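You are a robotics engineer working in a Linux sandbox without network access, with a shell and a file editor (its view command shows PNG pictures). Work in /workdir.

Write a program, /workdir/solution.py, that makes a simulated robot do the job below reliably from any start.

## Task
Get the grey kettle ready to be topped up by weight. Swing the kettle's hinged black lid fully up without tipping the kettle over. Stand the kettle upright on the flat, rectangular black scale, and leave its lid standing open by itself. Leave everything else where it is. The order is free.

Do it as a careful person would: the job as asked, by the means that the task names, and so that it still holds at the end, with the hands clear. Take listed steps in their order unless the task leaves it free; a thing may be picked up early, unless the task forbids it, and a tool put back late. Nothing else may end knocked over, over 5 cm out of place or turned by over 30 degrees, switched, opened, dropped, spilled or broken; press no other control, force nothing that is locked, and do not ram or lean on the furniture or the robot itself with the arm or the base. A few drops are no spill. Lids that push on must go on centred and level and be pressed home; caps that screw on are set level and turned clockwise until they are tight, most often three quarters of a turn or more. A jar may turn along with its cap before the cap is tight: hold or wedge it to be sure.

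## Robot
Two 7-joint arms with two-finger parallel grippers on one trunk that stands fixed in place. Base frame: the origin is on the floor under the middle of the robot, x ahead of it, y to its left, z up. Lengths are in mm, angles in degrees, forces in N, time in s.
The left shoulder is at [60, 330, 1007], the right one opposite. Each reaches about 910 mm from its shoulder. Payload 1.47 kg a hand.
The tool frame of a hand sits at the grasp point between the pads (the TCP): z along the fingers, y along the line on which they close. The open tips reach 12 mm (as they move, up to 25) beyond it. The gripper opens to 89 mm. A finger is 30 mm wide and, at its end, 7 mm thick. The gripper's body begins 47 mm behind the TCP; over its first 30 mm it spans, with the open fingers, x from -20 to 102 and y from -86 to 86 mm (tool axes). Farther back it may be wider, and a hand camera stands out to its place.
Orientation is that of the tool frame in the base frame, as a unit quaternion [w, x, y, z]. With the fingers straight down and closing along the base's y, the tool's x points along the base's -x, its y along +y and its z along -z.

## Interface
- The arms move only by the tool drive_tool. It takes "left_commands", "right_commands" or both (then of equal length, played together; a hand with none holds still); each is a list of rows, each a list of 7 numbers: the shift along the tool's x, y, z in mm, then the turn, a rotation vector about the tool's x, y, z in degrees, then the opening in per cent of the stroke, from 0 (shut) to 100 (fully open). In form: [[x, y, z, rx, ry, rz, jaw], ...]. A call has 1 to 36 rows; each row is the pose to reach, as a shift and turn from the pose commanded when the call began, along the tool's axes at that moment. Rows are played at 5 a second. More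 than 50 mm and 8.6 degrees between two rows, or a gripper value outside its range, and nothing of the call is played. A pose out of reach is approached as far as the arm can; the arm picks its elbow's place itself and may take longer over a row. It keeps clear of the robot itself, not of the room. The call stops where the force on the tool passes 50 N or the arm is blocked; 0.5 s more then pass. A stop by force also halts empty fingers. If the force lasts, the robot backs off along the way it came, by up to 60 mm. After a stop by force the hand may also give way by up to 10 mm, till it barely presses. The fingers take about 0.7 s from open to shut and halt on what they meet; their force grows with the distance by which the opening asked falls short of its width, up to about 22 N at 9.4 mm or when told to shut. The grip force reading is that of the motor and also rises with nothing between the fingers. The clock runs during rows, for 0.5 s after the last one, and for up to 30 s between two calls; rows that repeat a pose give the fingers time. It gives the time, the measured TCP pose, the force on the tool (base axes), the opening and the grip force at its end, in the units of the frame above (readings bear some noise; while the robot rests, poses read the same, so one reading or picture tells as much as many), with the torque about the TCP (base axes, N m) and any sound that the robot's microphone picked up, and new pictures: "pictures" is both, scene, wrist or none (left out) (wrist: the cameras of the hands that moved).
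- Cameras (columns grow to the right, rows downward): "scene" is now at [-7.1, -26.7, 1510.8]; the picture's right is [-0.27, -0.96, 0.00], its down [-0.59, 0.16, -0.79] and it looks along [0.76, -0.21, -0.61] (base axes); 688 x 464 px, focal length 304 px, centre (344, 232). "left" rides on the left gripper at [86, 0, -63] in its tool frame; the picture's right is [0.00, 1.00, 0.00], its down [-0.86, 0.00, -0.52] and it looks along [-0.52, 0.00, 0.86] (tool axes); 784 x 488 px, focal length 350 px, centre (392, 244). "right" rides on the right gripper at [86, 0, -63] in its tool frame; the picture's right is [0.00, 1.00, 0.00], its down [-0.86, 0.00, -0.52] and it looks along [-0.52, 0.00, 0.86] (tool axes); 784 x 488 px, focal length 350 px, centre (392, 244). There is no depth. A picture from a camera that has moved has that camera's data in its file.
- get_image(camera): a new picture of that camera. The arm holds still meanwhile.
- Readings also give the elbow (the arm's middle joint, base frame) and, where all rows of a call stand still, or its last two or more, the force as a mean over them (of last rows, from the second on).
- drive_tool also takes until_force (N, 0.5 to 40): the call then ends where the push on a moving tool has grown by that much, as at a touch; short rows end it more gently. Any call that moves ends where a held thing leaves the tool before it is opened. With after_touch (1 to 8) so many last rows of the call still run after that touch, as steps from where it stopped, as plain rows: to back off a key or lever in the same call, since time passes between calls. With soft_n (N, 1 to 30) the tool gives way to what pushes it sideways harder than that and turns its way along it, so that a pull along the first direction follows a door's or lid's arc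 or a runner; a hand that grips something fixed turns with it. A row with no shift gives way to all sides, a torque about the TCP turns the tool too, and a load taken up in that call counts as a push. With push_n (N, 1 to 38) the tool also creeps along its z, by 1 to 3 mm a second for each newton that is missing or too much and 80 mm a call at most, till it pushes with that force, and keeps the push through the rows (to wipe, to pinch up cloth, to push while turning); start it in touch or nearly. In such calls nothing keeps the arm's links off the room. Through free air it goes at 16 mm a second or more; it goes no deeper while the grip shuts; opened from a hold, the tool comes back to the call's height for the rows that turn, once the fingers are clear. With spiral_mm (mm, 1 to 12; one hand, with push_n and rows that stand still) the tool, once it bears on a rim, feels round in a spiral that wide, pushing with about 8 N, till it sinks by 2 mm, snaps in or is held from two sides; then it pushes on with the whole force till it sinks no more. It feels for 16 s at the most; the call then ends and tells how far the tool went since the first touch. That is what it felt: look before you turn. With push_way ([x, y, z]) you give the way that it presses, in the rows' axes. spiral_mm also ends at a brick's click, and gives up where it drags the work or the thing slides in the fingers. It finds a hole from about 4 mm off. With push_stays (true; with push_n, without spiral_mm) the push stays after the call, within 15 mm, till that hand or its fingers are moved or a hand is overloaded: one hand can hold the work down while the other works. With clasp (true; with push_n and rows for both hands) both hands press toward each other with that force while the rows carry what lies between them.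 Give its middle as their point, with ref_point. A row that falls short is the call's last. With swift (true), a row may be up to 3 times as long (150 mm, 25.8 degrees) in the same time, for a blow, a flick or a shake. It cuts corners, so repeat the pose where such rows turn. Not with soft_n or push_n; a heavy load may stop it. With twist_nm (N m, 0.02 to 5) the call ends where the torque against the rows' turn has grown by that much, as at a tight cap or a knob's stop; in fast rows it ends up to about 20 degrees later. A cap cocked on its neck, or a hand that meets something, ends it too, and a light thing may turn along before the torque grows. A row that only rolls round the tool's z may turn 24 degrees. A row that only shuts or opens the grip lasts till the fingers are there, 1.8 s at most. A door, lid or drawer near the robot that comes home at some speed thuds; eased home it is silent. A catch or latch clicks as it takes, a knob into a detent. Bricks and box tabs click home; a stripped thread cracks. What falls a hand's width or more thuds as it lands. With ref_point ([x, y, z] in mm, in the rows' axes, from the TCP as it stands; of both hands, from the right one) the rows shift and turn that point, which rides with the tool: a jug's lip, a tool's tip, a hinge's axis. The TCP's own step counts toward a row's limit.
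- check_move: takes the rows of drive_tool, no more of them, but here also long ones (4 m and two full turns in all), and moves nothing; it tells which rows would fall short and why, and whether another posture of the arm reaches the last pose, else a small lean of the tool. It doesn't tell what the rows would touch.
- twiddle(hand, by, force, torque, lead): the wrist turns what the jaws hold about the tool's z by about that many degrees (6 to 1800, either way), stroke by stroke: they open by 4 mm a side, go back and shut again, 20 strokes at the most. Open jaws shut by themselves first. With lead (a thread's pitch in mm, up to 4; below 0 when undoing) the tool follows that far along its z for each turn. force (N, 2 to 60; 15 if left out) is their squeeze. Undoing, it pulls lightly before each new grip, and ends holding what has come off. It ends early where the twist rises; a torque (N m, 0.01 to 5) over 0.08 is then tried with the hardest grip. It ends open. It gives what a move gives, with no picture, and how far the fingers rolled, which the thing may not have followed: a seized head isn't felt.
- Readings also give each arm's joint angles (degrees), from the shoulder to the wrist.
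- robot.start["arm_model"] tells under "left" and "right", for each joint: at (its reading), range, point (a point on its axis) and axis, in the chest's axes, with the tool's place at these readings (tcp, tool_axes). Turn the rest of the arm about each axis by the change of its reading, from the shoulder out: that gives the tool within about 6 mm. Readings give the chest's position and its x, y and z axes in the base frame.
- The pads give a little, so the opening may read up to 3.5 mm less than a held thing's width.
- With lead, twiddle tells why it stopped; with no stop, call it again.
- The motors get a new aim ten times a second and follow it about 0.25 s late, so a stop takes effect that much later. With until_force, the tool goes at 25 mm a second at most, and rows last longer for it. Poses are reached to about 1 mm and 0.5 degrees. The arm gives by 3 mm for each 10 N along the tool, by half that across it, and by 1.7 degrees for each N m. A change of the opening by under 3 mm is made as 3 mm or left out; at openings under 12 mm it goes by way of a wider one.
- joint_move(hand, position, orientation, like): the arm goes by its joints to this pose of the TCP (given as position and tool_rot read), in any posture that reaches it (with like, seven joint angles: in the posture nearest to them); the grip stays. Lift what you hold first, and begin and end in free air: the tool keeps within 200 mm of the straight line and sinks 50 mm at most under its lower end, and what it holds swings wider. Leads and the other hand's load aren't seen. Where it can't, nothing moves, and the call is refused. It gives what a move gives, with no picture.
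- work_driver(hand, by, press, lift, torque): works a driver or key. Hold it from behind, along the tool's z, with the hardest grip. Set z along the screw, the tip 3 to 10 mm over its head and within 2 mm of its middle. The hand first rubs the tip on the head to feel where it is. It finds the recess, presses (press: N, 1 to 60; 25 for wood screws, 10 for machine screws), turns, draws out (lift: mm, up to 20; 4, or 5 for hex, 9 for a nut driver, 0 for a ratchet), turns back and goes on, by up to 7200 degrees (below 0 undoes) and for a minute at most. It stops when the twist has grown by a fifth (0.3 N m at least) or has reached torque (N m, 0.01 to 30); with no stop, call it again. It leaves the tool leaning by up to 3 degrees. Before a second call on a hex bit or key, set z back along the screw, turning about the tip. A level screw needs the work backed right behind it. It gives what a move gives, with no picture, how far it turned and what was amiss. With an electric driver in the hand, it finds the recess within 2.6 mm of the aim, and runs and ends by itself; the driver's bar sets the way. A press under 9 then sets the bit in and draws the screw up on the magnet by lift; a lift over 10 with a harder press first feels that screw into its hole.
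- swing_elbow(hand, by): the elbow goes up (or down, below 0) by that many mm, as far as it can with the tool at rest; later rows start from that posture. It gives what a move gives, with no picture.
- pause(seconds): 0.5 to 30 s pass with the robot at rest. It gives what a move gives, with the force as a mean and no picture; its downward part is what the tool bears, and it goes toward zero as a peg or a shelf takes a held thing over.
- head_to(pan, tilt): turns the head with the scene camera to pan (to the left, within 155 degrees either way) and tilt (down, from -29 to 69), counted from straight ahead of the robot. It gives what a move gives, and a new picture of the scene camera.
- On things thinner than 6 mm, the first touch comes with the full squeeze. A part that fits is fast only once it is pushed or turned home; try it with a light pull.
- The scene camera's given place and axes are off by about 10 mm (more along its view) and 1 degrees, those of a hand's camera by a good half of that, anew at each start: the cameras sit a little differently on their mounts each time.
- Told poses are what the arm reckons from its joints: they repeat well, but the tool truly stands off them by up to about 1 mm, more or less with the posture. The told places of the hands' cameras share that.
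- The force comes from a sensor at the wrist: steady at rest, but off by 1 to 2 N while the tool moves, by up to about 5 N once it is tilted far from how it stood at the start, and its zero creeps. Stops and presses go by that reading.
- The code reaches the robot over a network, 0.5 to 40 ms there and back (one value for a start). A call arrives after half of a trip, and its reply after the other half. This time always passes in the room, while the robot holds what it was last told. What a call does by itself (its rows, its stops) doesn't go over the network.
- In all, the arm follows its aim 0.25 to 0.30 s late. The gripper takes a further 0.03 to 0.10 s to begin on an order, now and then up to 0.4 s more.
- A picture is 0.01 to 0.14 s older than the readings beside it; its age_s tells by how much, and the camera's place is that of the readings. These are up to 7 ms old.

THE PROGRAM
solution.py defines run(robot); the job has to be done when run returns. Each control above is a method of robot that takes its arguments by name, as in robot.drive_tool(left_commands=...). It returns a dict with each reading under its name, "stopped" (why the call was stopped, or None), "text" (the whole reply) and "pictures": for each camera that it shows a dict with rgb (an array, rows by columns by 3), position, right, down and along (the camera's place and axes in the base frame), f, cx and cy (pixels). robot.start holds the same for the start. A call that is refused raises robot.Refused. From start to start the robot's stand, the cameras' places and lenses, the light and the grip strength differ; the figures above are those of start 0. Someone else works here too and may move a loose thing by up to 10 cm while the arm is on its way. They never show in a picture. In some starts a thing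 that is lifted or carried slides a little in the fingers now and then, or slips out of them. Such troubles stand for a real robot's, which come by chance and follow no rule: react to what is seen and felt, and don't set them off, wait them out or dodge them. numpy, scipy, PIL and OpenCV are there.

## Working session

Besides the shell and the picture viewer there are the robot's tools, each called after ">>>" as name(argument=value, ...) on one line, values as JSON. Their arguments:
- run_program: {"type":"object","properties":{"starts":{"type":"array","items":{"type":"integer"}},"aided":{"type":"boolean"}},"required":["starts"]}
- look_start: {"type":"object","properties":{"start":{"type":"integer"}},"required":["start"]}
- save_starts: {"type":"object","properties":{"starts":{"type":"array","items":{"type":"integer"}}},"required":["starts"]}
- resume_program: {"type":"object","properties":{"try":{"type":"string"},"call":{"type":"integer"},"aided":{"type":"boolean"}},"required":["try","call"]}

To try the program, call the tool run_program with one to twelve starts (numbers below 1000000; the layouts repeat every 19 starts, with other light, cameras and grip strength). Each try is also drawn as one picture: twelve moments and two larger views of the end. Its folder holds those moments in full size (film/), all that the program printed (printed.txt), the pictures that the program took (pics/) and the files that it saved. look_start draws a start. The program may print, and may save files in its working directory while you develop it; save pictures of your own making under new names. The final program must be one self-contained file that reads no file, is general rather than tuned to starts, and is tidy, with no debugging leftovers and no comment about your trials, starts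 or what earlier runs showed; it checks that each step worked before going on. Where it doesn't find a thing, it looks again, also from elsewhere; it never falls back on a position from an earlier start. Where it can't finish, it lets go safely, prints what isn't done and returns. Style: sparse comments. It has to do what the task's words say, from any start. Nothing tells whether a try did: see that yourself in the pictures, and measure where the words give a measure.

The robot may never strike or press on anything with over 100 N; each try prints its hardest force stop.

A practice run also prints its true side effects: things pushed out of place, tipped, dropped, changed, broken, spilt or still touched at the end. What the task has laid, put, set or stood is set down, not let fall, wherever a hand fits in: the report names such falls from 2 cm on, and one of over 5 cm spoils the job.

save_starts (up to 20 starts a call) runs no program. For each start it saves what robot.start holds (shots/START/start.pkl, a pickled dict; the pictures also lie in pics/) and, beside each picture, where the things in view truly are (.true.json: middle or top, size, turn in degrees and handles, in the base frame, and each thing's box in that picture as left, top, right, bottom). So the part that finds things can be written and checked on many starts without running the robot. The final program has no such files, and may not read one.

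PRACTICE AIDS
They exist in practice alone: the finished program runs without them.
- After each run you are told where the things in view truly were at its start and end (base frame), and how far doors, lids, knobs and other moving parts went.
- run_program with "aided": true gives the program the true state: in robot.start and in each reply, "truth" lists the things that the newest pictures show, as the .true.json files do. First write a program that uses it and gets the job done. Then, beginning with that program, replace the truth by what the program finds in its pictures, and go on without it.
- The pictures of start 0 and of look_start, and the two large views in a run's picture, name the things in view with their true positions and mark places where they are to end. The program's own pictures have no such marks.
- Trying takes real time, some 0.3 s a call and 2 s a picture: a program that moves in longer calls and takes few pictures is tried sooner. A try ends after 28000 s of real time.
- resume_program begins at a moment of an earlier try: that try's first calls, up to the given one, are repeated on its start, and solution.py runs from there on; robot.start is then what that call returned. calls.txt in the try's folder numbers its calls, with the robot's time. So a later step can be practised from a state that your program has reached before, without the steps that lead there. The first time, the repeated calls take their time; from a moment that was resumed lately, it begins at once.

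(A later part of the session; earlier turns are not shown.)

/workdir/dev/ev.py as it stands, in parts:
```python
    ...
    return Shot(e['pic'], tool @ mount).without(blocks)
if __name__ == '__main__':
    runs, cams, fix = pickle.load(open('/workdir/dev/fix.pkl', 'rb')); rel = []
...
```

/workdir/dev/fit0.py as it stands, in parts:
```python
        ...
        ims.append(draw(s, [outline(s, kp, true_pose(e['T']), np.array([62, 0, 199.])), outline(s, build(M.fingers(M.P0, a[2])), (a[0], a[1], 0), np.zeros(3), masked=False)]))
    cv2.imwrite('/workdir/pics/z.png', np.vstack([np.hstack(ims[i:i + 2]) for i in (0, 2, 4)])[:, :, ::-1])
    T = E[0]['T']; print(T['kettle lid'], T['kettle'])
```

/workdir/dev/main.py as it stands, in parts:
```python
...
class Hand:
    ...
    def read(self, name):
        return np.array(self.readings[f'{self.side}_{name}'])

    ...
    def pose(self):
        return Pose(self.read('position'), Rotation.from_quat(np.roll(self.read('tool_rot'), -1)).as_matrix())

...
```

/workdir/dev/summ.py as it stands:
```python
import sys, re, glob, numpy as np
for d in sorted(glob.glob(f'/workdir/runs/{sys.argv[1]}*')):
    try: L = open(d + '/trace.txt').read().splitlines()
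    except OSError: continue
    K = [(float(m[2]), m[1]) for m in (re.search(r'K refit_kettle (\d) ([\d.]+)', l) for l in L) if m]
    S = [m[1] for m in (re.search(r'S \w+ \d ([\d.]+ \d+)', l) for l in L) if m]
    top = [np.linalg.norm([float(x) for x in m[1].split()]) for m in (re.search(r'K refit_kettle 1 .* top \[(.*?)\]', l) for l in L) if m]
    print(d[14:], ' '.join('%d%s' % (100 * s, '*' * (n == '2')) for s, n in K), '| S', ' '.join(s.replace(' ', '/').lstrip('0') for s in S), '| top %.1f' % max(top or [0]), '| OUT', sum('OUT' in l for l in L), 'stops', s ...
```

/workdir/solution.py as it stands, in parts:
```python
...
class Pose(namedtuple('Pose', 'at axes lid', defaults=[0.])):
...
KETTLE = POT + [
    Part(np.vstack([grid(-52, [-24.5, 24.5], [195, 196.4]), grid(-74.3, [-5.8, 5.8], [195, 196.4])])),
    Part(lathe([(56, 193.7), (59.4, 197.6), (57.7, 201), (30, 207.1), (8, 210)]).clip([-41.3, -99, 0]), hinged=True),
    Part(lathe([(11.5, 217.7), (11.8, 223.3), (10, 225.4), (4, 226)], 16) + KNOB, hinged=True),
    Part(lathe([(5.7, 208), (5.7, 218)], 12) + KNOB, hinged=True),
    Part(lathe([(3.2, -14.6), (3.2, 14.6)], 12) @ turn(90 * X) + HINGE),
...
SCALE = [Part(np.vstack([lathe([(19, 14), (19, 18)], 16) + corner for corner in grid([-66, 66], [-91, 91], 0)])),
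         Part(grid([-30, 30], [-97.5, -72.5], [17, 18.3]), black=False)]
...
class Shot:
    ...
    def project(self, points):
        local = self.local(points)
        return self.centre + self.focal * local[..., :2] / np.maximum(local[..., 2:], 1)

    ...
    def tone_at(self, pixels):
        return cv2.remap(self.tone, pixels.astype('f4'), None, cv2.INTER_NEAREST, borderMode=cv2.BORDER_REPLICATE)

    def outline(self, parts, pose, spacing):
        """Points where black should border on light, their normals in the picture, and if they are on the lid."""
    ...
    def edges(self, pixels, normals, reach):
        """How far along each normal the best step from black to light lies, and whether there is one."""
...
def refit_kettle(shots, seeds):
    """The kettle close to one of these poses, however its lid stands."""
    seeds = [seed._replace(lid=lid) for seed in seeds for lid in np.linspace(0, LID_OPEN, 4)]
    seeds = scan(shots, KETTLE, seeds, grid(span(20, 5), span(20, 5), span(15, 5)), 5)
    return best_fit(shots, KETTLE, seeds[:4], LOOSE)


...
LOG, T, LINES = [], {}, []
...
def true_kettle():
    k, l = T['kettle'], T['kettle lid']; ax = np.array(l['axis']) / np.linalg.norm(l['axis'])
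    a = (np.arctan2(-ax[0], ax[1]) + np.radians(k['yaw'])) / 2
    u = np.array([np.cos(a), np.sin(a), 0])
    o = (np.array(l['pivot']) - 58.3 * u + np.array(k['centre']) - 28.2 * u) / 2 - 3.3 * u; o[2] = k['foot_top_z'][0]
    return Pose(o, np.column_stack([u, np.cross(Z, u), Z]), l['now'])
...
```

>>> run_program(starts=[0,4,12,21,22,24,25,26,27,29], aided=true)

```text
start 0: the program ran to its end; ended at 126 s after 77 calls; force stops 0; side effects: none; picture: runs/014_start0/film.png
truly, at the start (base frame, mm): kettle lid middle [639.0, -139.0, 972.0], turned to -0.0 degrees (shut 0.0, open 82.0); kettle middle [636.0, -167.0, 871.0], turned -95.0 degrees; kitchen scale pan top [675.0, 82.0, 791.0], turned -95.0 degrees
truly, at the end (base frame, mm): kettle lid middle [672.0, 31.0, 1047.0], turned to 81.8 degrees (shut 0.0, open 82.0); kettle middle [673.0, 52.0, 889.0], turned -94.0 degrees; kettle switch middle [575.0, 36.0, 813.0], turned to 0.0 degrees (shut 0.0, open 14.0); kitchen scale tare button middle [567.0, 36.0, 792.0], slid to -0.0 (shut 0.0, open 2.0); mug middle [520.0, -467.0, 820.0], turned -130.0 degrees; kitchen scale middle [657.0, 83.0, 782.0], turned -95.0 degrees; tea box middle [852.0, -575.0, 1419.0], turned -88.0 degrees
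truly, parts that move: kettle lid turns from 0 (shut) to 82 (open) degrees: -0 at the start, -0 to 82 on the way, 81.8 at the end; kitchen scale tare button slides from 0 (shut) to 2 (open) mm: -0 at the start, -0 to -0 on the way, -0 at the end; kettle switch turns from 0 (shut) to 14 (open) degrees: -0 at the start, -0 to -0 on the way, 0 at the end; top cutlery unit drawer slides from 0 (shut) to 437 (open) mm: 0 at the start, 0 to 0 on the way, 0 at the end
Done: the kettle stands on the scale with its lid up.
calls 77 t 125.2

start 4: the program ran to its end; ended at 127 s after 77 calls; force stops 0; side effects: none; picture: runs/014_start4/film.png
truly, at the start (base frame, mm): kettle lid middle [644.0, -88.0, 972.0], turned to -0.0 degrees (shut 0.0, open 82.0); kettle middle [644.0, -116.0, 871.0], turned -90.0 degrees; kitchen scale pan top [661.0, 135.0, 791.0], turned -90.0 degrees
truly, at the end (base frame, mm): kettle lid middle [660.0, 89.0, 1047.0], turned to 81.8 degrees (shut 0.0, open 82.0); kettle middle [660.0, 110.0, 889.0], turned -92.0 degrees; kettle switch middle [563.0, 90.0, 813.0], turned to 0.0 degrees (shut 0.0, open 14.0); kitchen scale tare button middle [557.0, 80.0, 792.0], slid to -0.0 (shut 0.0, open 2.0); mug middle [555.0, -425.0, 820.0], turned -125.0 degrees; kitchen scale middle [643.0, 135.0, 782.0], turned -90.0 degrees
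truly, parts that move: kettle lid turns from 0 (shut) to 82 (open) degrees: -0 at the start, -0 to 82 on the way, 81.8 at the end; kitchen scale tare button slides from 0 (shut) to 2 (open) mm: -0 at the start, -0 to -0 on the way, -0 at the end; kettle switch turns from 0 (shut) to 14 (open) degrees: -0 at the start, -0 to -0 on the way, 0 at the end; top cutlery unit drawer slides from 0 (shut) to 437 (open) mm: 0 at the start, 0 to 0 on the way, 0 at the end
Done: the kettle stands on the scale with its lid up.
calls 77 t 127.2

start 12: the program ran to its end; ended at 158 s after 108 calls; force stops 0; side effects: none; picture: runs/014_start12/film.png
truly, at the start (base frame, mm): kettle lid middle [651.0, -23.0, 972.0], turned to -0.0 degrees (shut 0.0, open 82.0); kettle middle [652.0, -51.0, 871.0], turned -86.0 degrees; kitchen scale pan top [653.0, 201.0, 791.0], turned -86.0 degrees
truly, at the end (base frame, mm): kettle lid middle [667.0, 150.0, 1047.0], turned to 81.8 degrees (shut 0.0, open 82.0); kettle middle [662.0, 171.0, 889.0], turned -76.0 degrees; kettle switch middle [574.0, 123.0, 813.0], turned to 0.0 degrees (shut 0.0, open 14.0); kitchen scale tare button middle [553.0, 139.0, 792.0], slid to -0.0 (shut 0.0, open 2.0); kitchen scale middle [635.0, 199.0, 782.0], turned -86.0 degrees; mug middle [583.0, -365.0, 820.0], turned -121.0 degrees
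truly, parts that move: kettle lid turns from 0 (shut) to 82 (open) degrees: -0 at the start, -0 to 82 on the way, 81.8 at the end; kitchen scale tare button slides from 0 (shut) to 2 (open) mm: -0 at the start, -0 to -0 on the way, -0 at the end; kettle switch turns from 0 (shut) to 14 (open) degrees: -0 at the start, -0 to -0 on the way, 0 at the end; top cutlery unit drawer slides from 0 (shut) to 437 (open) mm: 0 at the start, 0 to 0 on the way, 0 at the end
Setback: the kettle is not where it was.
Done: the kettle stands on the scale with its lid up.
calls 108 t 157.7

start 21: the program ran to its end; ended at 160 s after 102 calls; force stops 0; side effects: none; picture: runs/014_start21/film.png
truly, at the start (base frame, mm): kettle lid middle [603.0, -151.0, 972.0], turned to -0.0 degrees (shut 0.0, open 82.0); kettle middle [601.0, -179.0, 871.0], turned -93.0 degrees; kitchen scale pan top [634.0, 71.0, 791.0], turned -93.0 degrees
truly, at the end (base frame, mm): kettle lid middle [630.0, 18.0, 1047.0], turned to 81.8 degrees (shut 0.0, open 82.0); kettle middle [631.0, 39.0, 889.0], turned -95.0 degrees; kettle switch middle [533.0, 23.0, 813.0], turned to 0.0 degrees (shut 0.0, open 14.0); kitchen scale tare button middle [527.0, 22.0, 792.0], slid to -0.0 (shut 0.0, open 2.0); mug middle [493.0, -482.0, 820.0], turned -128.0 degrees; kitchen scale middle [616.0, 72.0, 782.0], turned -93.0 degrees; mug middle [502.0, -653.0, 820.0], turned -153.0 degrees
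truly, parts that move: kettle lid turns from 0 (shut) to 82 (open) degrees: -0 at the start, -0 to 82 on the way, 81.8 at the end; kitchen scale tare button slides from 0 (shut) to 2 (open) mm: -0 at the start, -0 to -0 on the way, -0 at the end; kettle switch turns from 0 (shut) to 14 (open) degrees: -0 at the start, -0 to -0 on the way, 0 at the end; top cutlery unit drawer slides from 0 (shut) to 437 (open) mm: 0 at the start, 0 to 0 on the way, 0 at the end
Setback: the kettle is not where it was.
Done: the kettle stands on the scale with its lid up.
calls 102 t 159.8

start 22: the program ran to its end; ended at 134 s after 85 calls; force stops 0; side effects: none; picture: runs/014_start22/film.png
truly, at the start (base frame, mm): kettle lid middle [588.0, -126.0, 972.0], turned to -0.0 degrees (shut 0.0, open 82.0); kettle middle [585.0, -154.0, 871.0], turned -96.0 degrees; kitchen scale pan top [629.0, 94.0, 791.0], turned -96.0 degrees
truly, at the end (base frame, mm): kettle lid middle [618.0, 42.0, 1047.0], turned to 81.8 degrees (shut 0.0, open 82.0); kettle middle [621.0, 64.0, 889.0], turned -99.0 degrees; kettle switch middle [521.0, 56.0, 813.0], turned to 0.0 degrees (shut 0.0, open 14.0); kitchen scale tare button middle [520.0, 50.0, 792.0], slid to -0.0 (shut 0.0, open 2.0); mug middle [463.0, -452.0, 820.0], turned -131.0 degrees; kitchen scale middle [611.0, 96.0, 782.0], turned -96.0 degrees
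truly, parts that move: kettle lid turns from 0 (shut) to 82 (open) degrees: -0 at the start, -0 to 82 on the way, 81.8 at the end; kitchen scale tare button slides from 0 (shut) to 2 (open) mm: -0 at the start, -0 to -0 on the way, -0 at the end; kettle switch turns from 0 (shut) to 14 (open) degrees: -0 at the start, -0 to -0 on the way, 0 at the end; top cutlery unit drawer slides from 0 (shut) to 437 (open) mm: 0 at the start, 0 to 0 on the way, 0 at the end
Done: the kettle stands on the scale with its lid up.
calls 85 t 133.4

start 24: the program ran to its end; ended at 263 s after 160 calls; force stops 0; side effects: none; picture: runs/014_start24/film.png
truly, at the start (base frame, mm): kettle lid middle [603.0, -96.0, 972.0], turned to -0.0 degrees (shut 0.0, open 82.0); kettle middle [600.0, -124.0, 871.0], turned -96.0 degrees; kitchen scale pan top [642.0, 124.0, 791.0], turned -96.0 degrees
truly, at the end (base frame, mm): kettle lid middle [643.0, 86.0, 1047.0], turned to 81.8 degrees (shut 0.0, open 82.0); kettle middle [643.0, 107.0, 889.0], turned -91.0 degrees; kettle switch middle [546.0, 84.0, 813.0], turned to 0.0 degrees (shut 0.0, open 14.0); kitchen scale tare button middle [533.0, 104.0, 792.0], slid to -0.0 (shut 0.0, open 2.0); kitchen scale middle [628.0, 142.0, 782.0], turned -101.0 degrees; mug middle [480.0, -422.0, 820.0], turned -131.0 degrees
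truly, parts that move: kettle lid turns from 0 (shut) to 82 (open) degrees: -0 at the start, -0 to 82 on the way, 81.8 at the end; kitchen scale tare button slides from 0 (shut) to 2 (open) mm: -0 at the start, -0 to -0 on the way, -0 at the end; kettle switch turns from 0 (shut) to 14 (open) degrees: -0 at the start, -0 to -0 on the way, 0 at the end
Setback: the kettle is not where it was.
Setback: the kettle slipped.
Done: the kettle stands on the scale with its lid up.
calls 160 t 262.8

start 25: the program ran to its end; ended at 124 s after 77 calls; force stops 0; side effects: none; picture: runs/014_start25/film.png
truly, at the start (base frame, mm): kettle lid middle [609.0, -105.0, 972.0], turned to -0.0 degrees (shut 0.0, open 82.0); kettle middle [609.0, -133.0, 871.0], turned -90.0 degrees; kitchen scale pan top [626.0, 118.0, 791.0], turned -90.0 degrees; kitchen scale tare button middle [522.0, 63.0, 792.0], slid to -0.0 (shut 0.0, open 2.0)
truly, at the end (base frame, mm): kettle lid middle [625.0, 64.0, 1047.0], turned to 81.8 degrees (shut 0.0, open 82.0); kettle middle [624.0, 86.0, 889.0], turned -89.0 degrees; kettle switch middle [527.0, 61.0, 813.0], turned to 0.0 degrees (shut 0.0, open 14.0); kitchen scale tare button middle [522.0, 63.0, 792.0], slid to -0.0 (shut 0.0, open 2.0); mug middle [520.0, -442.0, 820.0], turned -125.0 degrees; kitchen scale middle [608.0, 118.0, 782.0], turned -90.0 degrees
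truly, parts that move: kettle lid turns from 0 (shut) to 82 (open) degrees: -0 at the start, -0 to 82 on the way, 81.8 at the end; kitchen scale tare button slides from 0 (shut) to 2 (open) mm: -0 at the start, -0 to -0 on the way, -0 at the end; kettle switch turns from 0 (shut) to 14 (open) degrees: -0 at the start, -0 to -0 on the way, 0 at the end; top cutlery unit drawer slides from 0 (shut) to 437 (open) mm: 0 at the start, 0 to 0 on the way, 0 at the end
Done: the kettle stands on the scale with its lid up.
calls 77 t 124.2

start 26: the program ran to its end; ended at 157 s after 91 calls; force stops 0; side effects: none; picture: runs/014_start26/film.png
truly, at the start (base frame, mm): kettle lid middle [610.0, -96.0, 972.0], turned to -0.0 degrees (shut 0.0, open 82.0); kettle middle [607.0, -124.0, 871.0], turned -94.0 degrees; kitchen scale pan top [644.0, 125.0, 791.0], turned -94.0 degrees
truly, at the end (base frame, mm): kettle lid middle [643.0, 78.0, 1047.0], turned to 81.8 degrees (shut 0.0, open 82.0); kettle middle [645.0, 100.0, 889.0], turned -97.0 degrees
truly, parts that move: kettle lid turns from 0 (shut) to 82 (open) degrees: -0 at the start, -0 to 82 on the way, 81.8 at the end; kitchen scale tare button slides from 0 (shut) to 2 (open) mm: -0 at the start, -0 to -0 on the way, -0 at the end; kettle switch turns from 0 (shut) to 14 (open) degrees: -0 at the start, -0 to -0 on the way, 0 at the end; top cutlery unit drawer slides from 0 (shut) to 437 (open) mm: 0 at the start, 0 to 0 on the way, 0 at the end
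Done: the kettle stands on the scale with its lid up.
calls 91 t 156.2

start 27: the program ran to its end; ended at 126 s after 77 calls; force stops 0; side effects: none; picture: runs/014_start27/film.png
truly, at the start (base frame, mm): kettle lid middle [651.0, -71.0, 972.0], turned to -0.0 degrees (shut 0.0, open 82.0); kettle middle [652.0, -99.0, 871.0], turned -88.0 degrees; kitchen scale pan top [661.0, 153.0, 791.0], turned -88.0 degrees; kettle switch middle [556.0, -126.0, 795.0], turned to -0.0 degrees (shut 0.0, open 14.0)
truly, at the end (base frame, mm): kettle lid middle [665.0, 104.0, 1047.0], turned to 81.8 degrees (shut 0.0, open 82.0); kettle middle [663.0, 126.0, 889.0], turned -88.0 degrees; kettle switch middle [568.0, 98.0, 813.0], turned to 0.0 degrees (shut 0.0, open 14.0); kitchen scale tare button middle [559.0, 94.0, 792.0], slid to -0.0 (shut 0.0, open 2.0); mug middle [573.0, -411.0, 820.0], turned -123.0 degrees; kitchen scale middle [643.0, 152.0, 782.0], turned -88.0 degrees
truly, parts that move: kettle lid turns from 0 (shut) to 82 (open) degrees: -0 at the start, -0 to 82 on the way, 81.8 at the end; kettle switch turns from 0 (shut) to 14 (open) degrees: -0 at the start, -0 to -0 on the way, 0 at the end; kitchen scale tare button slides from 0 (shut) to 2 (open) mm: -0 at the start, -0 to -0 on the way, -0 at the end; top cutlery unit drawer slides from 0 (shut) to 437 (open) mm: 0 at the start, 0 to 0 on the way, 0 at the end
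Done: the kettle stands on the scale with its lid up.
calls 77 t 125.2

start 29: the program ran to its end; ended at 200 s after 131 calls; force stops 0; side effects: none; picture: runs/014_start29/film.png
truly, at the start (base frame, mm): kettle lid middle [613.0, -87.0, 972.0], turned to -0.0 degrees (shut 0.0, open 82.0); kettle middle [614.0, -115.0, 871.0], turned -87.0 degrees; kitchen scale pan top [618.0, 137.0, 791.0], turned -87.0 degrees; kettle switch middle [519.0, -145.0, 795.0], turned to -0.0 degrees (shut 0.0, open 14.0)
truly, at the end (base frame, mm): kettle lid middle [622.0, 84.0, 1047.0], turned to 81.9 degrees (shut 0.0, open 82.0); kettle middle [620.0, 105.0, 889.0], turned -87.0 degrees; kettle switch middle [525.0, 76.0, 813.0], turned to 0.0 degrees (shut 0.0, open 14.0); kitchen scale tare button middle [517.0, 76.0, 792.0], slid to -0.0 (shut 0.0, open 2.0); mug middle [542.0, -428.0, 820.0], turned -122.0 degrees; kitchen scale middle [600.0, 136.0, 782.0], turned -87.0 degrees; mug middle [572.0, -597.0, 820.0], turned -147.0 degrees; tea box middle [886.0, -489.0, 1419.0], turned -80.0 degrees
truly, parts that move: kettle lid turns from 0 (shut) to 82 (open) degrees: -0 at the start, -0 to 82 on the way, 81.9 at the end; kettle switch turns from 0 (shut) to 14 (open) degrees: -0 at the start, -0 to -0 on the way, 0 at the end; kitchen scale tare button slides from 0 (shut) to 2 (open) mm: -0 at the start, -0 to -0 on the way, -0 at the end; top cutlery unit drawer slides from 0 (shut) to 437 (open) mm: 0 at the start, 0 to 0 on the way, 0 at the end
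Setback: the kettle is not where it was.
Done: the kettle stands on the scale with its lid up.
calls 131 t 199.8
```

```bash
cd /workdir; python3 dev/summ.py 014; cat > dev/tr.py <<'E'
import sys, re
L = open(f'/workdir/runs/{sys.argv[1]}/trace.txt').read().splitlines(); a, b = int(sys.argv[2]), int(sys.argv[3]); n = 0
for l in L:
    m = re.match(r'(\d+) ', l)
    if m: n = int(m[1])
    if a <= n <= b:
        l = re.sub(r' +', ' ', l).replace('[ ', '[').replace(' ]', ']').replace('refit_kettle ', '').replace('drive ', '').replace('the force on the tool changed by as much as was asked', 'touch')
        l = re.sub(r'; the commanded pose.*', '', l)
        if len(sys.argv) < 5: l = re.sub(r'J \[.*?\] ', '', l); l = re.sub(r'top \[.*?\] ', '', l)
        print(l[:230])
E
python3 dev/tr.py 014_start24 28 125
```

```text
014_start0 98 96 95 93 95 80 80* 89 90 91 84 76 83 84 85 84 65* | S .75/135 .9/73 1.0/119 1.0/118 .99/103 .98/83 1.0/55 .83/159 | top 5.1 | OUT 0 stops 2 REF 0
014_start12 98 95 95 94 94 83 81* 89 91 85 54 85* 89 91 85 85 78 79 82 81 80 80 79 81 81 73* | S 1.0/175 .93/77 .89/80 1.0/118 1.0/118 .99/93 .97/73 1.0/76 1.0/62 1.0/62 1.0/65 1.0/63 .93/164 | top 13.1 | OUT 0 stops 2 REF 0
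014_start21 98 93 95 10 15* 76* 97 89 89 88 92 80 86* 88 90 85 84 74 82 80 82 83 82 71* | S .99/171 .98/177 .94/64 1.0/118 1.0/116 1.0/116 .99/91 .96/70 1.0/54 .92/171 | top 78.6 | OUT 0 stops 2 REF 0
014_start22 97 97 96 96 99 84 80* 87 88 81 85 74 90 90 91 91 94 87 71* | S .99/182 .93/70 1.0/115 1.0/115 1.0/115 1.0/101 .98/78 .96/79 1.0/52 .76/138 | top 12.0 | OUT 0 stops 2 REF 0
014_start24 97 95 94 13 8* 9* 97 95 95 94 97 81 78* 90 87 86 83 75 81 71* 97 90 91 92 93 70 71* 88 86 88 83 75 84 86 83 84 65* | S .92/150 .95/149 .89/83 1.0/119 1.0/119 .74/81 .74/81 .83/97 .97/106 .98/112 1.0/87 1.0/64 1.0/59 .81/148 | top 122.2 | OUT 0 stops 4 REF 0
014_start25 97 92 90 92 94 83 82* 89 90 87 83 74 80 83 87 85 72* | S .74/146 .78/66 1.0/120 1.0/120 1.0/102 .99/83 1.0/56 .96/180 | top 6.0 | OUT 0 stops 2 REF 0
014_start26 97 94 94 93 95 78 63* 86 88 85 81 83 85 84 75 84 69 69 56* 62* | S .75/131 .59/60 .57/58 1.0/120 1.0/119 .96/104 .97/109 .98/111 .99/85 1.0/56 .69/85 .77/96 | top 17.3 | OUT 0 stops 2 REF 0
014_start27 99 96 95 93 96 81 85* 86 88 82 79 72 82 81 83 83 66* | S .99/164 .92/80 .99/118 1.0/119 1.0/103 .99/84 1.0/56 .83/154 | top 5.1 | OUT 0 stops 2 REF 0
014_start29 97 92 92 91 93 75 72* 91 90 86 3 10* 88 89 81 78 78 86 85 84 86 84 66* | S .79/154 .75/61 .58/99 .61/103 1.0/121 1.0/121 1.0/121 1.0/113 .99/89 1.0/58 .77/141 | top 100.0 | OUT 0 stops 22 REF 0
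014_start4 99 96 96 95 96 79 72* 88 86 83 84 78 79 80 82 83 72* | S .72/131 .91/71 1.0/119 1.0/119 1.0/103 .98/84 1.0/55 .82/156 | top 7.6 | OUT 0 stops 2 REF 0
28 right t 47.8 [483. -38.5 1074.4] F [0. 0.2 0.] w 48.9 
 K 1 0.95 227 [518.1 -58.2 773.6] tilt 0.2 lid 0.0 err [1.3 -0.3 0.6] [-0. -0.2 -0.] true tilt 0 lid -0.0 0.8
30 left t 50.5 [519.4 73.4 1023.4] F [-0.1 -0.2 0.5] w 0.0 
 K 1 0.95 225 [517.9 -58.4 773.4] tilt 0.2 lid 0.0 err [1.2 -0.4 0.4] [-0.1 -0.2 -0.1] true tilt 0 lid -0.0 0.8
32 left t 52.7 [529.9 21.5 1000.8] F [0. -0.3 0.5] w 0.0 
 K 1 0.94 212 [518.1 -58.8 773.2] tilt 0.3 lid 0.1 err [1.4 -0.8 0.2] [-0.2 -0.2 -0.1] true tilt 0 lid -0.0 0.8
34 pause [-0.1 -0.2 0.2]
35 left t 56.9 [530.1 21.8 985.5] F [-0.1 -0.3 1.1] w 0.0 stopped in row 8 (left hand): touch
36 left t 58.4 [529.8 22. 985.2] F [-1.4 0.6 16.9] w 0.0 
37 pause [-1.2 0.4 16.9]
 K 1 0.97 210 [517.7 -58.5 773.1] tilt 0.2 lid 0.2 err [1. -0.5 0.1] [-0.2 -0.1 -0.] true tilt 0 lid -0.0 1.0
39 right t 64.2 [516.3 -44.9 1014.2] F [0.3 -0.1 -0.2] w 48.9 
 K 1 0.81 236 [518.4 -58. 772.9] tilt 0.4 lid 0.3 err [1.6 -0. -0.1] [-0.1 -0.4 -0.2] true tilt 0 lid -0.0 1.1
41 right t 66.8 [515.9 -44.6 1014.6] F [1.3 0.8 2.3] w 24.0 
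42 right t 72.4 [493.1 -148.7 1051.8] F [-0.9 0.2 4.8] w 24.0 
43 right t 73.5 [493.4 -148.6 1050.6] F [0.3 -0.7 1.7] w 48.9 
44 right t 75.4 [460.8 -184.9 1056.5] F [0.4 -0.7 1.9] w 48.9 
45 right t 76.9 [460.4 -184.5 1172.8] F [0.5 -0.8 1.7] w 48.9 
46 left t 77.9 [530.6 21.3 990.8] F [-0.4 -0.3 0.4] w 0.0 
47 left t 79.2 [519.5 73.9 1023.9] F [-0.4 -0.5 0.7] w 0.0 
48 left t 80.7 [493.4 154.5 1102.2] F [-0.1 -0.2 0.5] w 0.0 
49 right t 84.1 [368.8 -358.1 1223.3] F [0.2 -0.8 1.5] w 88.8 
 K 2 0.78 293 [517.6 -61.4 773.7] tilt 0.9 lid 81.5 err [1.4 -2.5 0.7] [-0.7 -0.5 -1.3] true tilt 0 lid 81.9 1.0
 S fit 2 0.89 83 [626.8 124.4 773.2] tilt 0.0 lid 0.0 err [2.7 -1.5 0.2] 0.0
52 right t 87.2 [367.3 -361.5 1224.6] F [0.4 -0.7 1.4] w 88.8 
53 left t 89.1 [494.3 154.4 1253.5] F [-0.3 -0.2 0.5] w 53.1 
54 joint left t 92.2 [344.3 -36.2 1253.4] F [-0.2 -0.1 0.6] w 53.1 
55 left t 93.7 [344.9 -36.6 1161.6] F [0. -0.1 0.6] w 53.1 
 K 1 0.9 239 [519.5 -58.7 773.2] tilt 0.4 lid 81.5 err [3.3 0.3 0.2] [0.2 -0.3 -0.6] true tilt 0 lid 81.9 0.7
57 check every row is in reach
58 left t 96.3 [334.5 -79.8 1062.1] F [-0.1 0. 0.3] w 53.1 
 K 1 0.87 268 [519.2 -58. 774.2] tilt 0.5 lid 82.1 err [3. 1. 1.2] [0.2 -0.5 -0.6] true tilt 0 lid 81.9 0.7
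60 left t 98.8 [365.6 -117.4 981.8] F [-0.3 -0.2 0.5] w 53.1 
 K 1 0.86 311 [517.7 -57.9 773.7] tilt 0.4 lid 81.9 err [1.5 1.1 0.7] [0.4 -0.1 -0.5] true tilt 0 lid 81.9 0.7
62 left t 103.6 [437.1 -134.4 963.3] F [-0.2 -0.2 0.2] w 53.1 
 K 1 0.83 308 [518. -57.4 773.5] tilt 0.4 lid 82.1 err [1.8 1.5 0.5] [0.4 -0.1 -0.4] true tilt 0 lid 81.9 1.1
64 left t 108.1 [496. -142.5 953.6] F [-0.1 -0.3 0.3] w 53.1 
 K 1 0.75 207 [518.1 -56.9 773.8] tilt 0.7 lid 81.5 err [1.9 2.1 0.8] [0.6 -0.3 -0.4] true tilt 0 lid 81.9 1.1
66 pause [-0.4 -0.2 0.2]
67 left t 112.5 [496.5 -142. 952.3] F [-0.2 -0.1 0.4] w 26.1 
68 right t 116.7 [477.9 113.2 1222.] F [0.2 -0.6 0.7] w 88.8 
 S fit 1 1.0 119 [621.4 127.8 770.2] tilt 0.0 lid 0.0 err [-2.7 2.1 -2.8] 0.0
70 left t 118.9 [497.3 -140.2 980.6] F [0. -0.1 -8.6] w 26.1 
71 pause [0. -0.3 -8.6]
 K 1 0.81 180 [518.8 -60.3 799.9] tilt 0.9 lid 80.1 err [1.1 -2.9 3.9] [-0.9 -0.1 -0.4] true tilt 2 lid 81.8 2.0
 S fit 1 1.0 119 [622.3 127.7 768.9] tilt 0.0 lid 0.0 err [-1.8 2. -4.1] 0.0
74 left t 124.2 [539.4 -81.7 984.9] F [-0.8 -3. -1.3] w 0.0 stopped in row 5 (left hand): the held thing left the tool
75 pause [-0.7 -3.3 -1.4]
76 left t 126.5 [539.6 -83.4 989.] F [-0.7 -5. 3.6] w 53.1 
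77 right t 130.6 [367.4 -362.1 1224.5] F [0.1 -0.5 1.2] w 88.8 
78 left t 132.5 [481.6 -73.3 991.9] F [0. 0.1 0.3] w 53.7 
79 left t 133.9 [408.6 -58.5 1016.7] F [0. 0. 0.] w 53.7 
80 left t 135.4 [377.8 -21.1 1097.6] F [-0.1 -0.3 0.3] w 53.7 
81 left t 136.9 [388. 23.3 1197.] F [-0.2 0.1 0.2] w 53.7 
 K 2 0.71 260 [552.7 -8.4 775.9] tilt 1.1 lid 2.0 err [2.1 0.5 2.9] [0.1 -1.1 -0.6] true tilt 0 lid 2.9 1.3
 K search_kettle 2 0.75 273 [552.8 -7.7 775.4] tilt 1.0 lid 2.0 err [2.2 1.2 2.4] [0.3 -1. -0.3] true tilt 0 lid 2.9 4.0
 S fit 2 0.74 81 [634.5 144.4 769.1] tilt 0.0 lid 0.0 err [7.1 1.7 -3.9] 0.0
 S search_scale 2 0.74 81 [634.4 144.3 769.2] tilt 0.0 lid 0.0 err [7. 1.6 -3.8] 0.3
84 left t 144.2 [388.4 23. 1249.1] F [-0.1 -0.1 0.3] w 0.0 
85 joint left t 148.2 [481.3 191.9 1249.4] F [0.1 0. 0.4] w 0.0 
86 left t 150.7 [480.3 191.9 1104.9] F [-0.2 0. 0.6] w 0.0 
87 right t 155.2 [436.7 -17.5 1152.5] F [0.1 -0.1 0.] w 48.9 
 K 1 0.97 170 [552.3 -10. 774.2] tilt 0.9 lid 1.9 err [1.6 -1. 1.2] [-0.3 -0.8 0.2] true tilt 0 lid 2.9 0.6
89 check every row is in reach
90 right t 157.7 [509.6 0.8 1078.6] F [-0.1 0.1 0.4] w 48.9 
 K 1 0.9 213 [554.3 -9.5 773.8] tilt 1.3 lid 1.8 err [3.7 -0.6 0.8] [-0.4 -1.2 -0.1] true tilt 0 lid 2.9 0.8
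92 left t 160.2 [526. 122.2 1021.6] F [0.1 -0.1 0.6] w 0.0 
 K 1 0.91 215 [554.5 -9.8 773.5] tilt 1.3 lid 1.9 err [3.8 -0.8 0.5] [-0.5 -1.3 -0.2] true tilt 0 lid 2.9 1.0
94 left t 162.6 [545.9 71.7 1001.2] F [0. -0.1 0.5] w 0.0 
 K 1 0.92 206 [550.8 -8.8 774.4] tilt 0.7 lid 2.5 err [0.1 0.2 1.4] [-0.3 -0.6 0.6] true tilt 0 lid 2.9 0.7
96 pause [0.2 -0.2 0.6]
97 left t 166.8 [545.7 71.9 985.1] F [0. -0.1 1.2] w 0.0 stopped in row 8 (left hand): touch
98 left t 168.3 [545.4 72. 984.8] F [-3.1 1.1 17.8] w 0.0 
99 pause [-2.9 1.2 17.8]
 K 1 0.93 204 [551.9 -9.2 773.8] tilt 0.9 lid 2.4 err [1.2 -0.2 0.8] [-0.4 -0.8 0.3] true tilt 0 lid 2.9 0.8
101 right t 174.0 [544.7 3.7 1017.6] F [-0.1 -0.2 0.1] w 48.9 
 K 1 0.7 213 [551.1 -8.5 773.4] tilt 0.7 lid 1.4 err [0.5 0.5 0.4] [-0.3 -0.6 0.4] true tilt 0 lid 2.9 1.0
103 right t 176.5 [544.9 2.3 1017.7] F [0.3 -1.8 0.1] w 24.0 
104 right t 182.0 [543.7 -101.8 1051.1] F [-0.1 -0.8 2.] w 24.0 
105 right t 183.4 [543.7 -101.5 1050.6] F [0.2 -1. 1.8] w 48.9 
106 right t 184.5 [518.1 -144. 1055.9] F [0.3 -1. 2.] w 48.9 
107 right t 186.0 [517.9 -144.9 1169.5] F [0.2 -1. 1.6] w 48.9 
108 left t 187.0 [546.6 72.2 991.3] F [0.1 -0.3 0.5] w 0.0 
109 left t 188.3 [525.5 122.7 1022.2] F [-0.2 0.1 0.6] w 0.0 
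110 left t 189.8 [481.2 191.6 1105.6] F [0. 0. 0.5] w 0.0 
111 right t 193.2 [401.3 -308.9 1223.5] F [-0.1 -0.6 1.1] w 88.8 
 K 2 0.71 270 [551.9 -12.2 773.3] tilt 0.8 lid 82.8 err [1.3 -2.7 0.3] [-0.6 -0.5 -1.2] true tilt 0 lid 82.0 1.0
 K search_kettle 2 0.71 269 [551.9 -12.1 773.3] tilt 0.7 lid 82.7 err [1.3 -2.6 0.3] [-0.6 -0.5 -1.2] true tilt 0 lid 82.0 2.7
 S fit 2 0.83 97 [633.2 139. 770.8] tilt 0.0 lid 0.0 err [5.9 -3.5 -2.2] 0.0
114 right t 198.1 [402.2 -311.9 1223.3] F [-0.2 -0.5 1.2] w 88.8 
115 left t 199.8 [480.8 191.1 1250.8] F [0. -0.2 0.5] w 53.1 
116 joint left t 202.9 [378.2 -22.1 1251.4] F [0.1 0.2 0.3] w 53.1 
117 left t 204.3 [378.2 -22. 1161.3] F [0.1 -0.3 0.4] w 53.1 
 K 1 0.88 235 [553.1 -8.6 773.1] tilt 0.4 lid 81.6 err [2.4 0.8 0.1] [0.3 -0.2 -0.4] true tilt 0 lid 82.0 0.6
119 check every row is in reach
120 left t 206.6 [375.8 -66.4 1062.8] F [-0.1 -0.1 0.7] w 53.1 
 K 1 0.86 260 [553.4 -9.2 773.9] tilt 0.5 lid 82.2 err [2.8 0.3 0.9] [0.1 -0.5 -0.6] true tilt 0 lid 82.0 0.6
122 left t 208.9 [415.4 -96.4 981.5] F [0.1 -0.2 0.5] w 53.1 
 K 1 0.88 317 [551.9 -8.1 774.1] tilt 0.5 lid 81.9 err [1.3 1.4 1.1] [0.5 -0.1 -0.2] true tilt 0 lid 82.0 0.6
124 left t 213.5 [487.3 -100.3 962.7] F [0.1 -0.2 0.6] w 53.1 
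 K 1 0.83 303 [551.8 -8.8 773.2] tilt 0.3 lid 82.2 err [1.2 0.6 0.2] [0.3 -0.1 -0.3] true tilt 0 lid 82.0 1.1
```

```bash
cd /workdir && python3 dev/tr.py 014_start29 37 115 | grep -v "pause\|S fit 1" | awk 'NR<26 || NR>36' | head -70; echo; python3 dev/tr.py 014_start12 38 44; echo; python3 dev/tr.py 014_start26 45 95 | grep -v pause; grep mount runs/014_start26/trace.txt
```

```text
37 left t 68.5 [442. -153.9 1063.7] F [-0.2 -0.3 0.2] w 53.2 
 K 1 0.9 288 [610.8 -87.7 770.9] tilt 0.7 lid 82.1 err [-1.8 -3.2 -2.1] [-0.6 0.3 -0.] true tilt 0 lid 81.9 0.7
39 left t 71.0 [481.7 -182.9 982.9] F [-0.6 -0.4 0.1] w 53.2 
 K 1 0.86 320 [611.5 -86.4 771.7] tilt 0.7 lid 81.8 err [-1.1 -1.9 -1.3] [-0.5 0.5 0.] true tilt 0 lid 81.9 0.8
41 left t 76.0 [549.9 -181.4 961.9] F [-0.3 -0.2 0.3] w 53.2 stopped in row 9 (left hand): touch
 K 1 0.03 9 [623.1 -79.2 776.8] tilt 1.2 lid 4.1 err [-9.3 97.3 3.8] [-0.7 0.9 -4.7] true tilt 0 lid 81.8 0.9
43 left t 78.5 [481.7 -182.2 982.5] F [-0.3 -0.5 0.3] w 53.2 
44 left t 80.0 [441.9 -154.6 1064.5] F [-0.2 0. 0.5] w 53.2 
45 left t 81.6 [442.3 -114.9 1159.2] F [-0.4 -0.3 0.2] w 53.2 
 K 2 0.1 40 [621.6 -103.8 794.] tilt 4.2 lid 28.7 err [-10.8 72.8 21.] [0.7 4.1 8.2] true tilt 0 lid 81.8 1.1
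 K search_kettle 2 0.76 233 [629.6 -179.3 770.5] tilt 1.5 lid 82.5 err [-2.8 -2.7 -2.5] [-0.8 1.2 0.5] true tilt 0 lid 81.8 2.6
 S fit 2 0.58 99 [599.3 124.4 765.] tilt 0.0 lid 0.0 err [-0.7 -11.6 -8.] 0.0
 S search_scale 2 0.61 103 [599.3 124.7 765.1] tilt 0.0 lid 0.0 err [-0.8 -11.3 -7.9] 0.2
48 right t 87.5 [479.5 -479.4 1219.9] F [0.4 -0.4 0.4] w 88.8 
49 left t 89.1 [469.4 -205.2 1163.8] F [-0.3 0.1 0.6] w 53.2 
 K 1 0.88 246 [630.1 -180.7 771.2] tilt 0.8 lid 81.3 err [-2.3 -4.2 -1.8] [-0.5 0.6 0.2] true tilt 0 lid 81.8 0.7
51 check every row is in reach
52 left t 91.7 [461. -248.5 1063.8] F [-0.3 -0.1 0.2] w 53.2 
 K 1 0.89 281 [630.7 -179.8 770.9] tilt 0.8 lid 82.0 err [-1.7 -3.2 -2.1] [-0.7 0.4 -0.] true tilt 0 lid 81.8 0.7
54 left t 94.3 [502.7 -275. 982.4] F [-0.3 -0.2 0.7] w 53.2 
 K 1 0.81 299 [631.5 -179.2 771.2] tilt 0.9 lid 81.8 err [-0.9 -2.7 -1.8] [-0.6 0.6 -0.] true tilt 0 lid 81.8 0.7
56 left t 99.0 [576.5 -271.7 961.9] F [-0.6 -0.2 0.4] w 53.2 
 K 1 0.78 283 [631.9 -178.4 772.] tilt 0.7 lid 81.9 err [-0.5 -1.8 -1.] [-0.6 0.4 0.1] true tilt 0 lid 81.8 1.2
58 left t 103.7 [635.4 -262.3 953.] F [-0.7 -0.2 0.2] w 53.2 
 K 1 0.78 197 [631.9 -178.2 772.7] tilt 0.5 lid 81.3 err [-0.4 -1.7 -0.3] [-0.4 0.3 0.1] true tilt 0 lid 81.8 1.6
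 K 1 0.84 173 [621.3 136.7 799.] tilt 0.0 lid 80.3 err [1.9 0.2 2.] [-0. -0. -0.2] true tilt 0 lid 81.8 1.9
85 left t 143.4 [621.8 52.2 970.1] F [-1.3 0. -6.] w 26.0 stopped in row 8 (left hand): touch
87 left t 145.7 [622.2 51.7 970.2] F [-0.5 0.2 -5.9] w 25.6 stopped in row 4 (left hand): touch
89 left t 148.0 [622.6 51.5 970.2] F [-0.3 -0.3 -6.2] w 25.6 stopped in row 4 (left hand): touch
91 left t 150.2 [622.2 52.1 970.2] F [-0.7 -0.4 -6.4] w 25.6 stopped in row 3 (left hand): touch
93 left t 152.5 [622.4 51.3 970.2] F [-0.7 0.1 -6.2] w 25.6 stopped in row 4 (left hand): touch
95 left t 154.7 [622.5 51.9 970.2] F [-0.4 0.1 -6.1] w 25.6 stopped in row 3 (left hand): touch
97 left t 156.9 [622.4 52. 970.2] F [-0.7 -0.1 -6.5] w 25.6 stopped in row 3 (left hand): touch
99 left t 159.2 [622.4 51.4 970.2] F [-0.6 -0.3 -6.6] w 25.6 stopped in row 3 (left hand): touch
101 left t 161.4 [622.1 51.8 970.2] F [-0.7 0.2 -6.2] w 25.6 stopped in row 3 (left hand): touch
103 left t 163.7 [622.2 51.3 970.2] F [-0.7 0.1 -6.1] w 25.6 stopped in row 4 (left hand): touch
105 left t 165.9 [622. 51.4 970.1] F [0. -0.1 -6.6] w 25.6 stopped in row 3 (left hand): touch
107 left t 168.3 [622.2 51.3 970.] F [-0.6 -0.3 -6.1] w 25.6 stopped in row 4 (left hand): touch
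109 left t 170.5 [621.8 51.8 969.9] F [-0.7 0.2 -6.] w 25.6 stopped in row 3 (left hand): touch
111 left t 172.8 [621.7 51.7 969.9] F [-0.7 0. -6.7] w 25.6 stopped in row 3 (left hand): touch
113 left t 175.1 [621.6 51.6 970.1] F [-0.6 -0.3 -6.4] w 25.6 stopped in row 3 (left hand): touch
115 left t 177.4 [621.6 51.1 970.1] F [-0.8 0. -6.8] w 25.6 stopped in row 4 (left hand): touch

39 left t 62.6 [520.6 -119.6 982.1] F [0. 0. 0.3] w 53.1 
 K 1 0.85 321 [649. -20.2 772.3] tilt 0.2 lid 81.9 err [-0.7 0.4 -0.7] [-0.1 0.2 0.1] true tilt 0 lid 81.9 1.0
41 left t 67.6 [593.7 -115.5 961.1] F [-0.6 0.4 0.1] w 53.1 
 K 1 0.54 114 [595.4 7.4 766.4] tilt 1.0 lid 49.0 err [1.1 3.8 -6.6] [-0.1 1. 0.4] true tilt 0 lid 81.8 1.0
43 left t 70.1 [521.2 -119.4 982.4] F [-0.3 0. 0.2] w 53.1 
44 left t 71.7 [479.8 -93.2 1062.9] F [0. 0.1 0.2] w 53.1 

46 left t 83.0 [602. -178.7 953.3] F [0.2 0.3 -1.5] w 25.6 
47 right t 87.4 [474.7 117.2 1220.3] F [-0.5 0.4 0.4] w 88.8 
 S fit 1 1.0 120 [629.8 129.9 771.9] tilt 0.0 lid 0.0 err [3.8 3.5 -1.1] 0.0
49 left t 89.6 [601. -179.5 980.9] F [0.4 -0.1 -9.1] w 25.6 
 K 1 0.85 192 [610.7 -96.7 800.7] tilt 0.6 lid 80.7 err [1. -1.6 2.7] [-0.6 -0.1 0.1] true tilt 1 lid 81.9 2.2
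 S fit 1 1.0 119 [630.3 130.6 771.4] tilt 0.0 lid 0.0 err [4.3 4.2 -1.6] 0.0
53 left t 95.9 [614.2 -103.1 979.3] F [-0.3 -2.3 -7.8] w 27.5 
 K 1 0.84 180 [630.8 -28. 796.2] tilt 3.6 lid 74.9 err [5.2 -9.7 16.2] [-3.5 0.3 -2.5] true tilt 7 lid 81.7 1.9
 S fit 1 0.96 104 [630.5 131.6 771.2] tilt 0.0 lid 0.0 err [4.4 4.3 -1.8] 0.0
57 left t 101.4 [612.6 -114.1 977.2] F [0.3 0. -9.1] w 27.5 
 K 1 0.75 169 [618.5 -29.5 794.5] tilt 2.8 lid 80.8 err [-6.4 -2.6 6.5] [-1.2 2.6 0.3] true tilt 3 lid 81.7 1.5
 S fit 1 0.97 109 [630.6 133.1 771.1] tilt 0.0 lid 0.0 err [4.5 3.8 -1.9] 0.0
61 left t 105.5 [604.3 -117.7 980.6] F [0.4 -0.1 -9.2] w 27.5 
 K 1 0.84 183 [621.1 -28.7 802.8] tilt 0.2 lid 79.4 err [3.9 1.1 3.8] [0.1 -0.2 -0.6] true tilt 1 lid 81.7 1.8
 S fit 1 0.98 111 [630.6 133.1 771.1] tilt 0.0 lid 0.0 err [4.5 3.8 -1.9] 0.0
65 left t 110.6 [619.2 -38. 978.7] F [0.2 0. -9.3] w 27.5 
 K 1 0.69 173 [632.5 51.9 795.8] tilt 0.8 lid 81.9 err [0.4 2.2 -1.2] [0.7 -0.3 0.7] true tilt 1 lid 81.8 1.7
 S fit 1 0.99 85 [630.6 133. 771.1] tilt 0.0 lid 0.0 err [4.5 3.7 -1.9] 0.0
69 left t 115.5 [636.1 42.6 983.9] F [0.5 0. -9.1] w 27.5 
 K 1 0.69 165 [647.9 130.2 800.9] tilt 0.3 lid 80.9 err [-0.7 0.5 1.9] [0.1 0.3 0.5] true tilt 2 lid 81.8 1.7
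 S fit 1 1.0 56 [630.3 132.8 770.9] tilt 0.0 lid 0.0 err [4.3 3.5 -2.1] 0.0
74 left t 122.1 [636.3 42.3 970.2] F [0.1 -0.1 -5.1] w 26.9 stopped in row 10 (left hand): touch
76 left t 124.1 [636. 42.3 970.2] F [1.6 0. -3.3] w 26.9 
78 left t 126.8 [635.9 42.3 970.2] F [0.4 0. -0.3] w 53.1 
79 right t 131.2 [458.3 -395.5 1222.4] F [-0.4 0.4 0.3] w 88.8 
80 left t 132.4 [575.8 41.1 974.6] F [0.5 -0.4 -0.2] w 53.1 
81 left t 133.8 [504.1 47.7 999.5] F [0.6 0. -0.3] w 53.1 
82 left t 135.4 [467.7 78.7 1079.8] F [0.3 -0.2 -0.1] w 53.1 
83 left t 137.2 [474. 121.2 1179.9] F [0.2 -0.2 -0.2] w 53.1 
 mount left [2.6 0.3 -6.1] [0.1 0. -0.] 1.0 97
 K 2 0.57 213 [647.7 129.5 786.7] tilt 0.8 lid 81.6 err [-0.9 -1.7 -4.3] [-0.2 0.7 0.6] true tilt 0 lid 81.8 1.2
 K search_kettle 2 0.56 211 [647.8 129.4 786.6] tilt 0.8 lid 81.8 err [-0.9 -1.8 -4.4] [-0.3 0.7 0.5] true tilt 0 lid 81.8 3.9
86 right t 147.2 [330.9 -168.8 1240.4] F [-0.1 0.2 0.1] w 88.8 
87 left t 148.6 [473.6 120.9 1250.8] F [0.5 -0.1 0.] w 88.8 
88 joint left t 155.2 [329.3 170.6 1251.] F [0.1 -0.3 0.3] w 88.8 
89 left t 156.2 [330.7 169.3 1240.1] F [0.4 -0.1 0.4] w 88.8 
 mount left [3.3 0.2 -6.9] [0.2 -0. -0.1] 0.99 120
 K 2 0.62 162 [645.9 132. 792.3] tilt 1.0 lid 82.9 err [-2.8 0.8 1.3] [-0.8 -0.5 0.] true tilt 0 lid 81.8 0.9
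 K search_kettle 2 0.5 30 [878.7 -467. 786.9] tilt 2.4 lid 27.3 err [230. -598.2 -4.1] [-0.2 2.5 66.1] true tilt 0 lid 81.8 3.2
 S fit 2 0.69 85 [621.4 132. 771.1] tilt 0.0 lid 0.0 err [-4.6 2.9 -1.9] 0.0
 S search_scale 2 0.77 96 [619.4 132.2 770.9] tilt 0.0 lid 0.0 err [-6.6 3. -2.1] 0.3
      mount left [ 3.3  0.3 -7. ] [ 0.2 -0.  -0.1] 0.87 104
      mount right [ 0.4 -4.1  4.5] [ 0.3 -0.1  0.3] 0.88 92
      mount right [-0.5 -3.8  5.1] [0.4 0.  0.3] 1.0 87
      mount left [ 2.9  0.3 -6.6] [ 0.1  0.  -0. ] 0.98 93
      mount left [ 2.6  0.3 -6.1] [ 0.1  0.  -0. ] 1.0 97
      mount left [ 3.3  0.2 -6.9] [ 0.2 -0.  -0.1] 0.99 120
```

```bash
cd /workdir && cat > dev/vw.py <<'E'
import sys, pickle, importlib; sys.path.insert(0, '/workdir')
import numpy as np, cv2
import solution as S
from solution import *
def load(run):
    return pickle.load(open(f'/workdir/runs/{run}/log.pkl', 'rb'))
def shot_of(e):
    pic = dict(e['pic'], rgb=cv2.imdecode(e['jpg'], 1)); s = Shot(pic, Pose(*e['camera']))
    s.tone[np.unpackbits(e['mask'])[:s.tone.size].reshape(s.tone.shape) > 0] = np.nan
    return s
def truth(e):
    S.T.clear(); S.T.update(e['T']); return true_kettle()
def draw(s, items):
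    im = (255 * (s.picture['rgb'] / 255) ** .6).astype('u1')
    cv2.drawContours(im, cv2.findContours(np.isnan(s.tone).astype('u1'), cv2.RETR_LIST, 1)[0], -1, (60, 60, 255), 1)
    for parts, pose in items:
        p, n, _ = s.outline(parts, pose, 5)
        if not len(p): continue
        px = s.project(p); vis = np.isfinite(s.tone_at(px[:, None] + np.array([[-3], [3]]) * n[:, None])).all(1)
        off, found = s.edges(px, n, 3)
        for (u, v), a, b, c in zip(px, vis, found, off):
            if a: cv2.circle(im, (int(u + .5), int(v + .5)), 1, (0, 255, 0) if b and abs(c) < 1.8 else (255, 255, 0) if b else (255, 0, 0), -1)
    return im
def sheet(ims, cols=2):
    while len(ims) % cols: ims.append(ims[0] * 0)
    cv2.imwrite('/workdir/pics/z.png', np.vstack([np.hstack(ims[i:i + cols]) for i in range(0, len(ims), cols)])[:, :, ::-1])
if __name__ == '__main__':
    L = load(sys.argv[1]); ims = []
    for n in map(int, sys.argv[2:]):
        i = [e['n'] for e in L].index(n); e = L[i]; s = shot_of(e)
        nxt = next((x for x in L[i + 1:] if x['n'] > n + 1), None)
        K = Pose(*nxt['kettle']) if nxt else refit_kettle([s], [truth(e)]).pose
        ims.append(draw(s, [(KETTLE, K)] + ([(SCALE, Pose(*e['scale']))] if e['scale'] and 0 else [])))
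    sheet(ims)
E
export OMP_NUM_THREADS=1 OPENBLAS_NUM_THREADS=1; python3 dev/vw.py 014_start26 51 55 84 85 29 30
```

```text
(no output)
```

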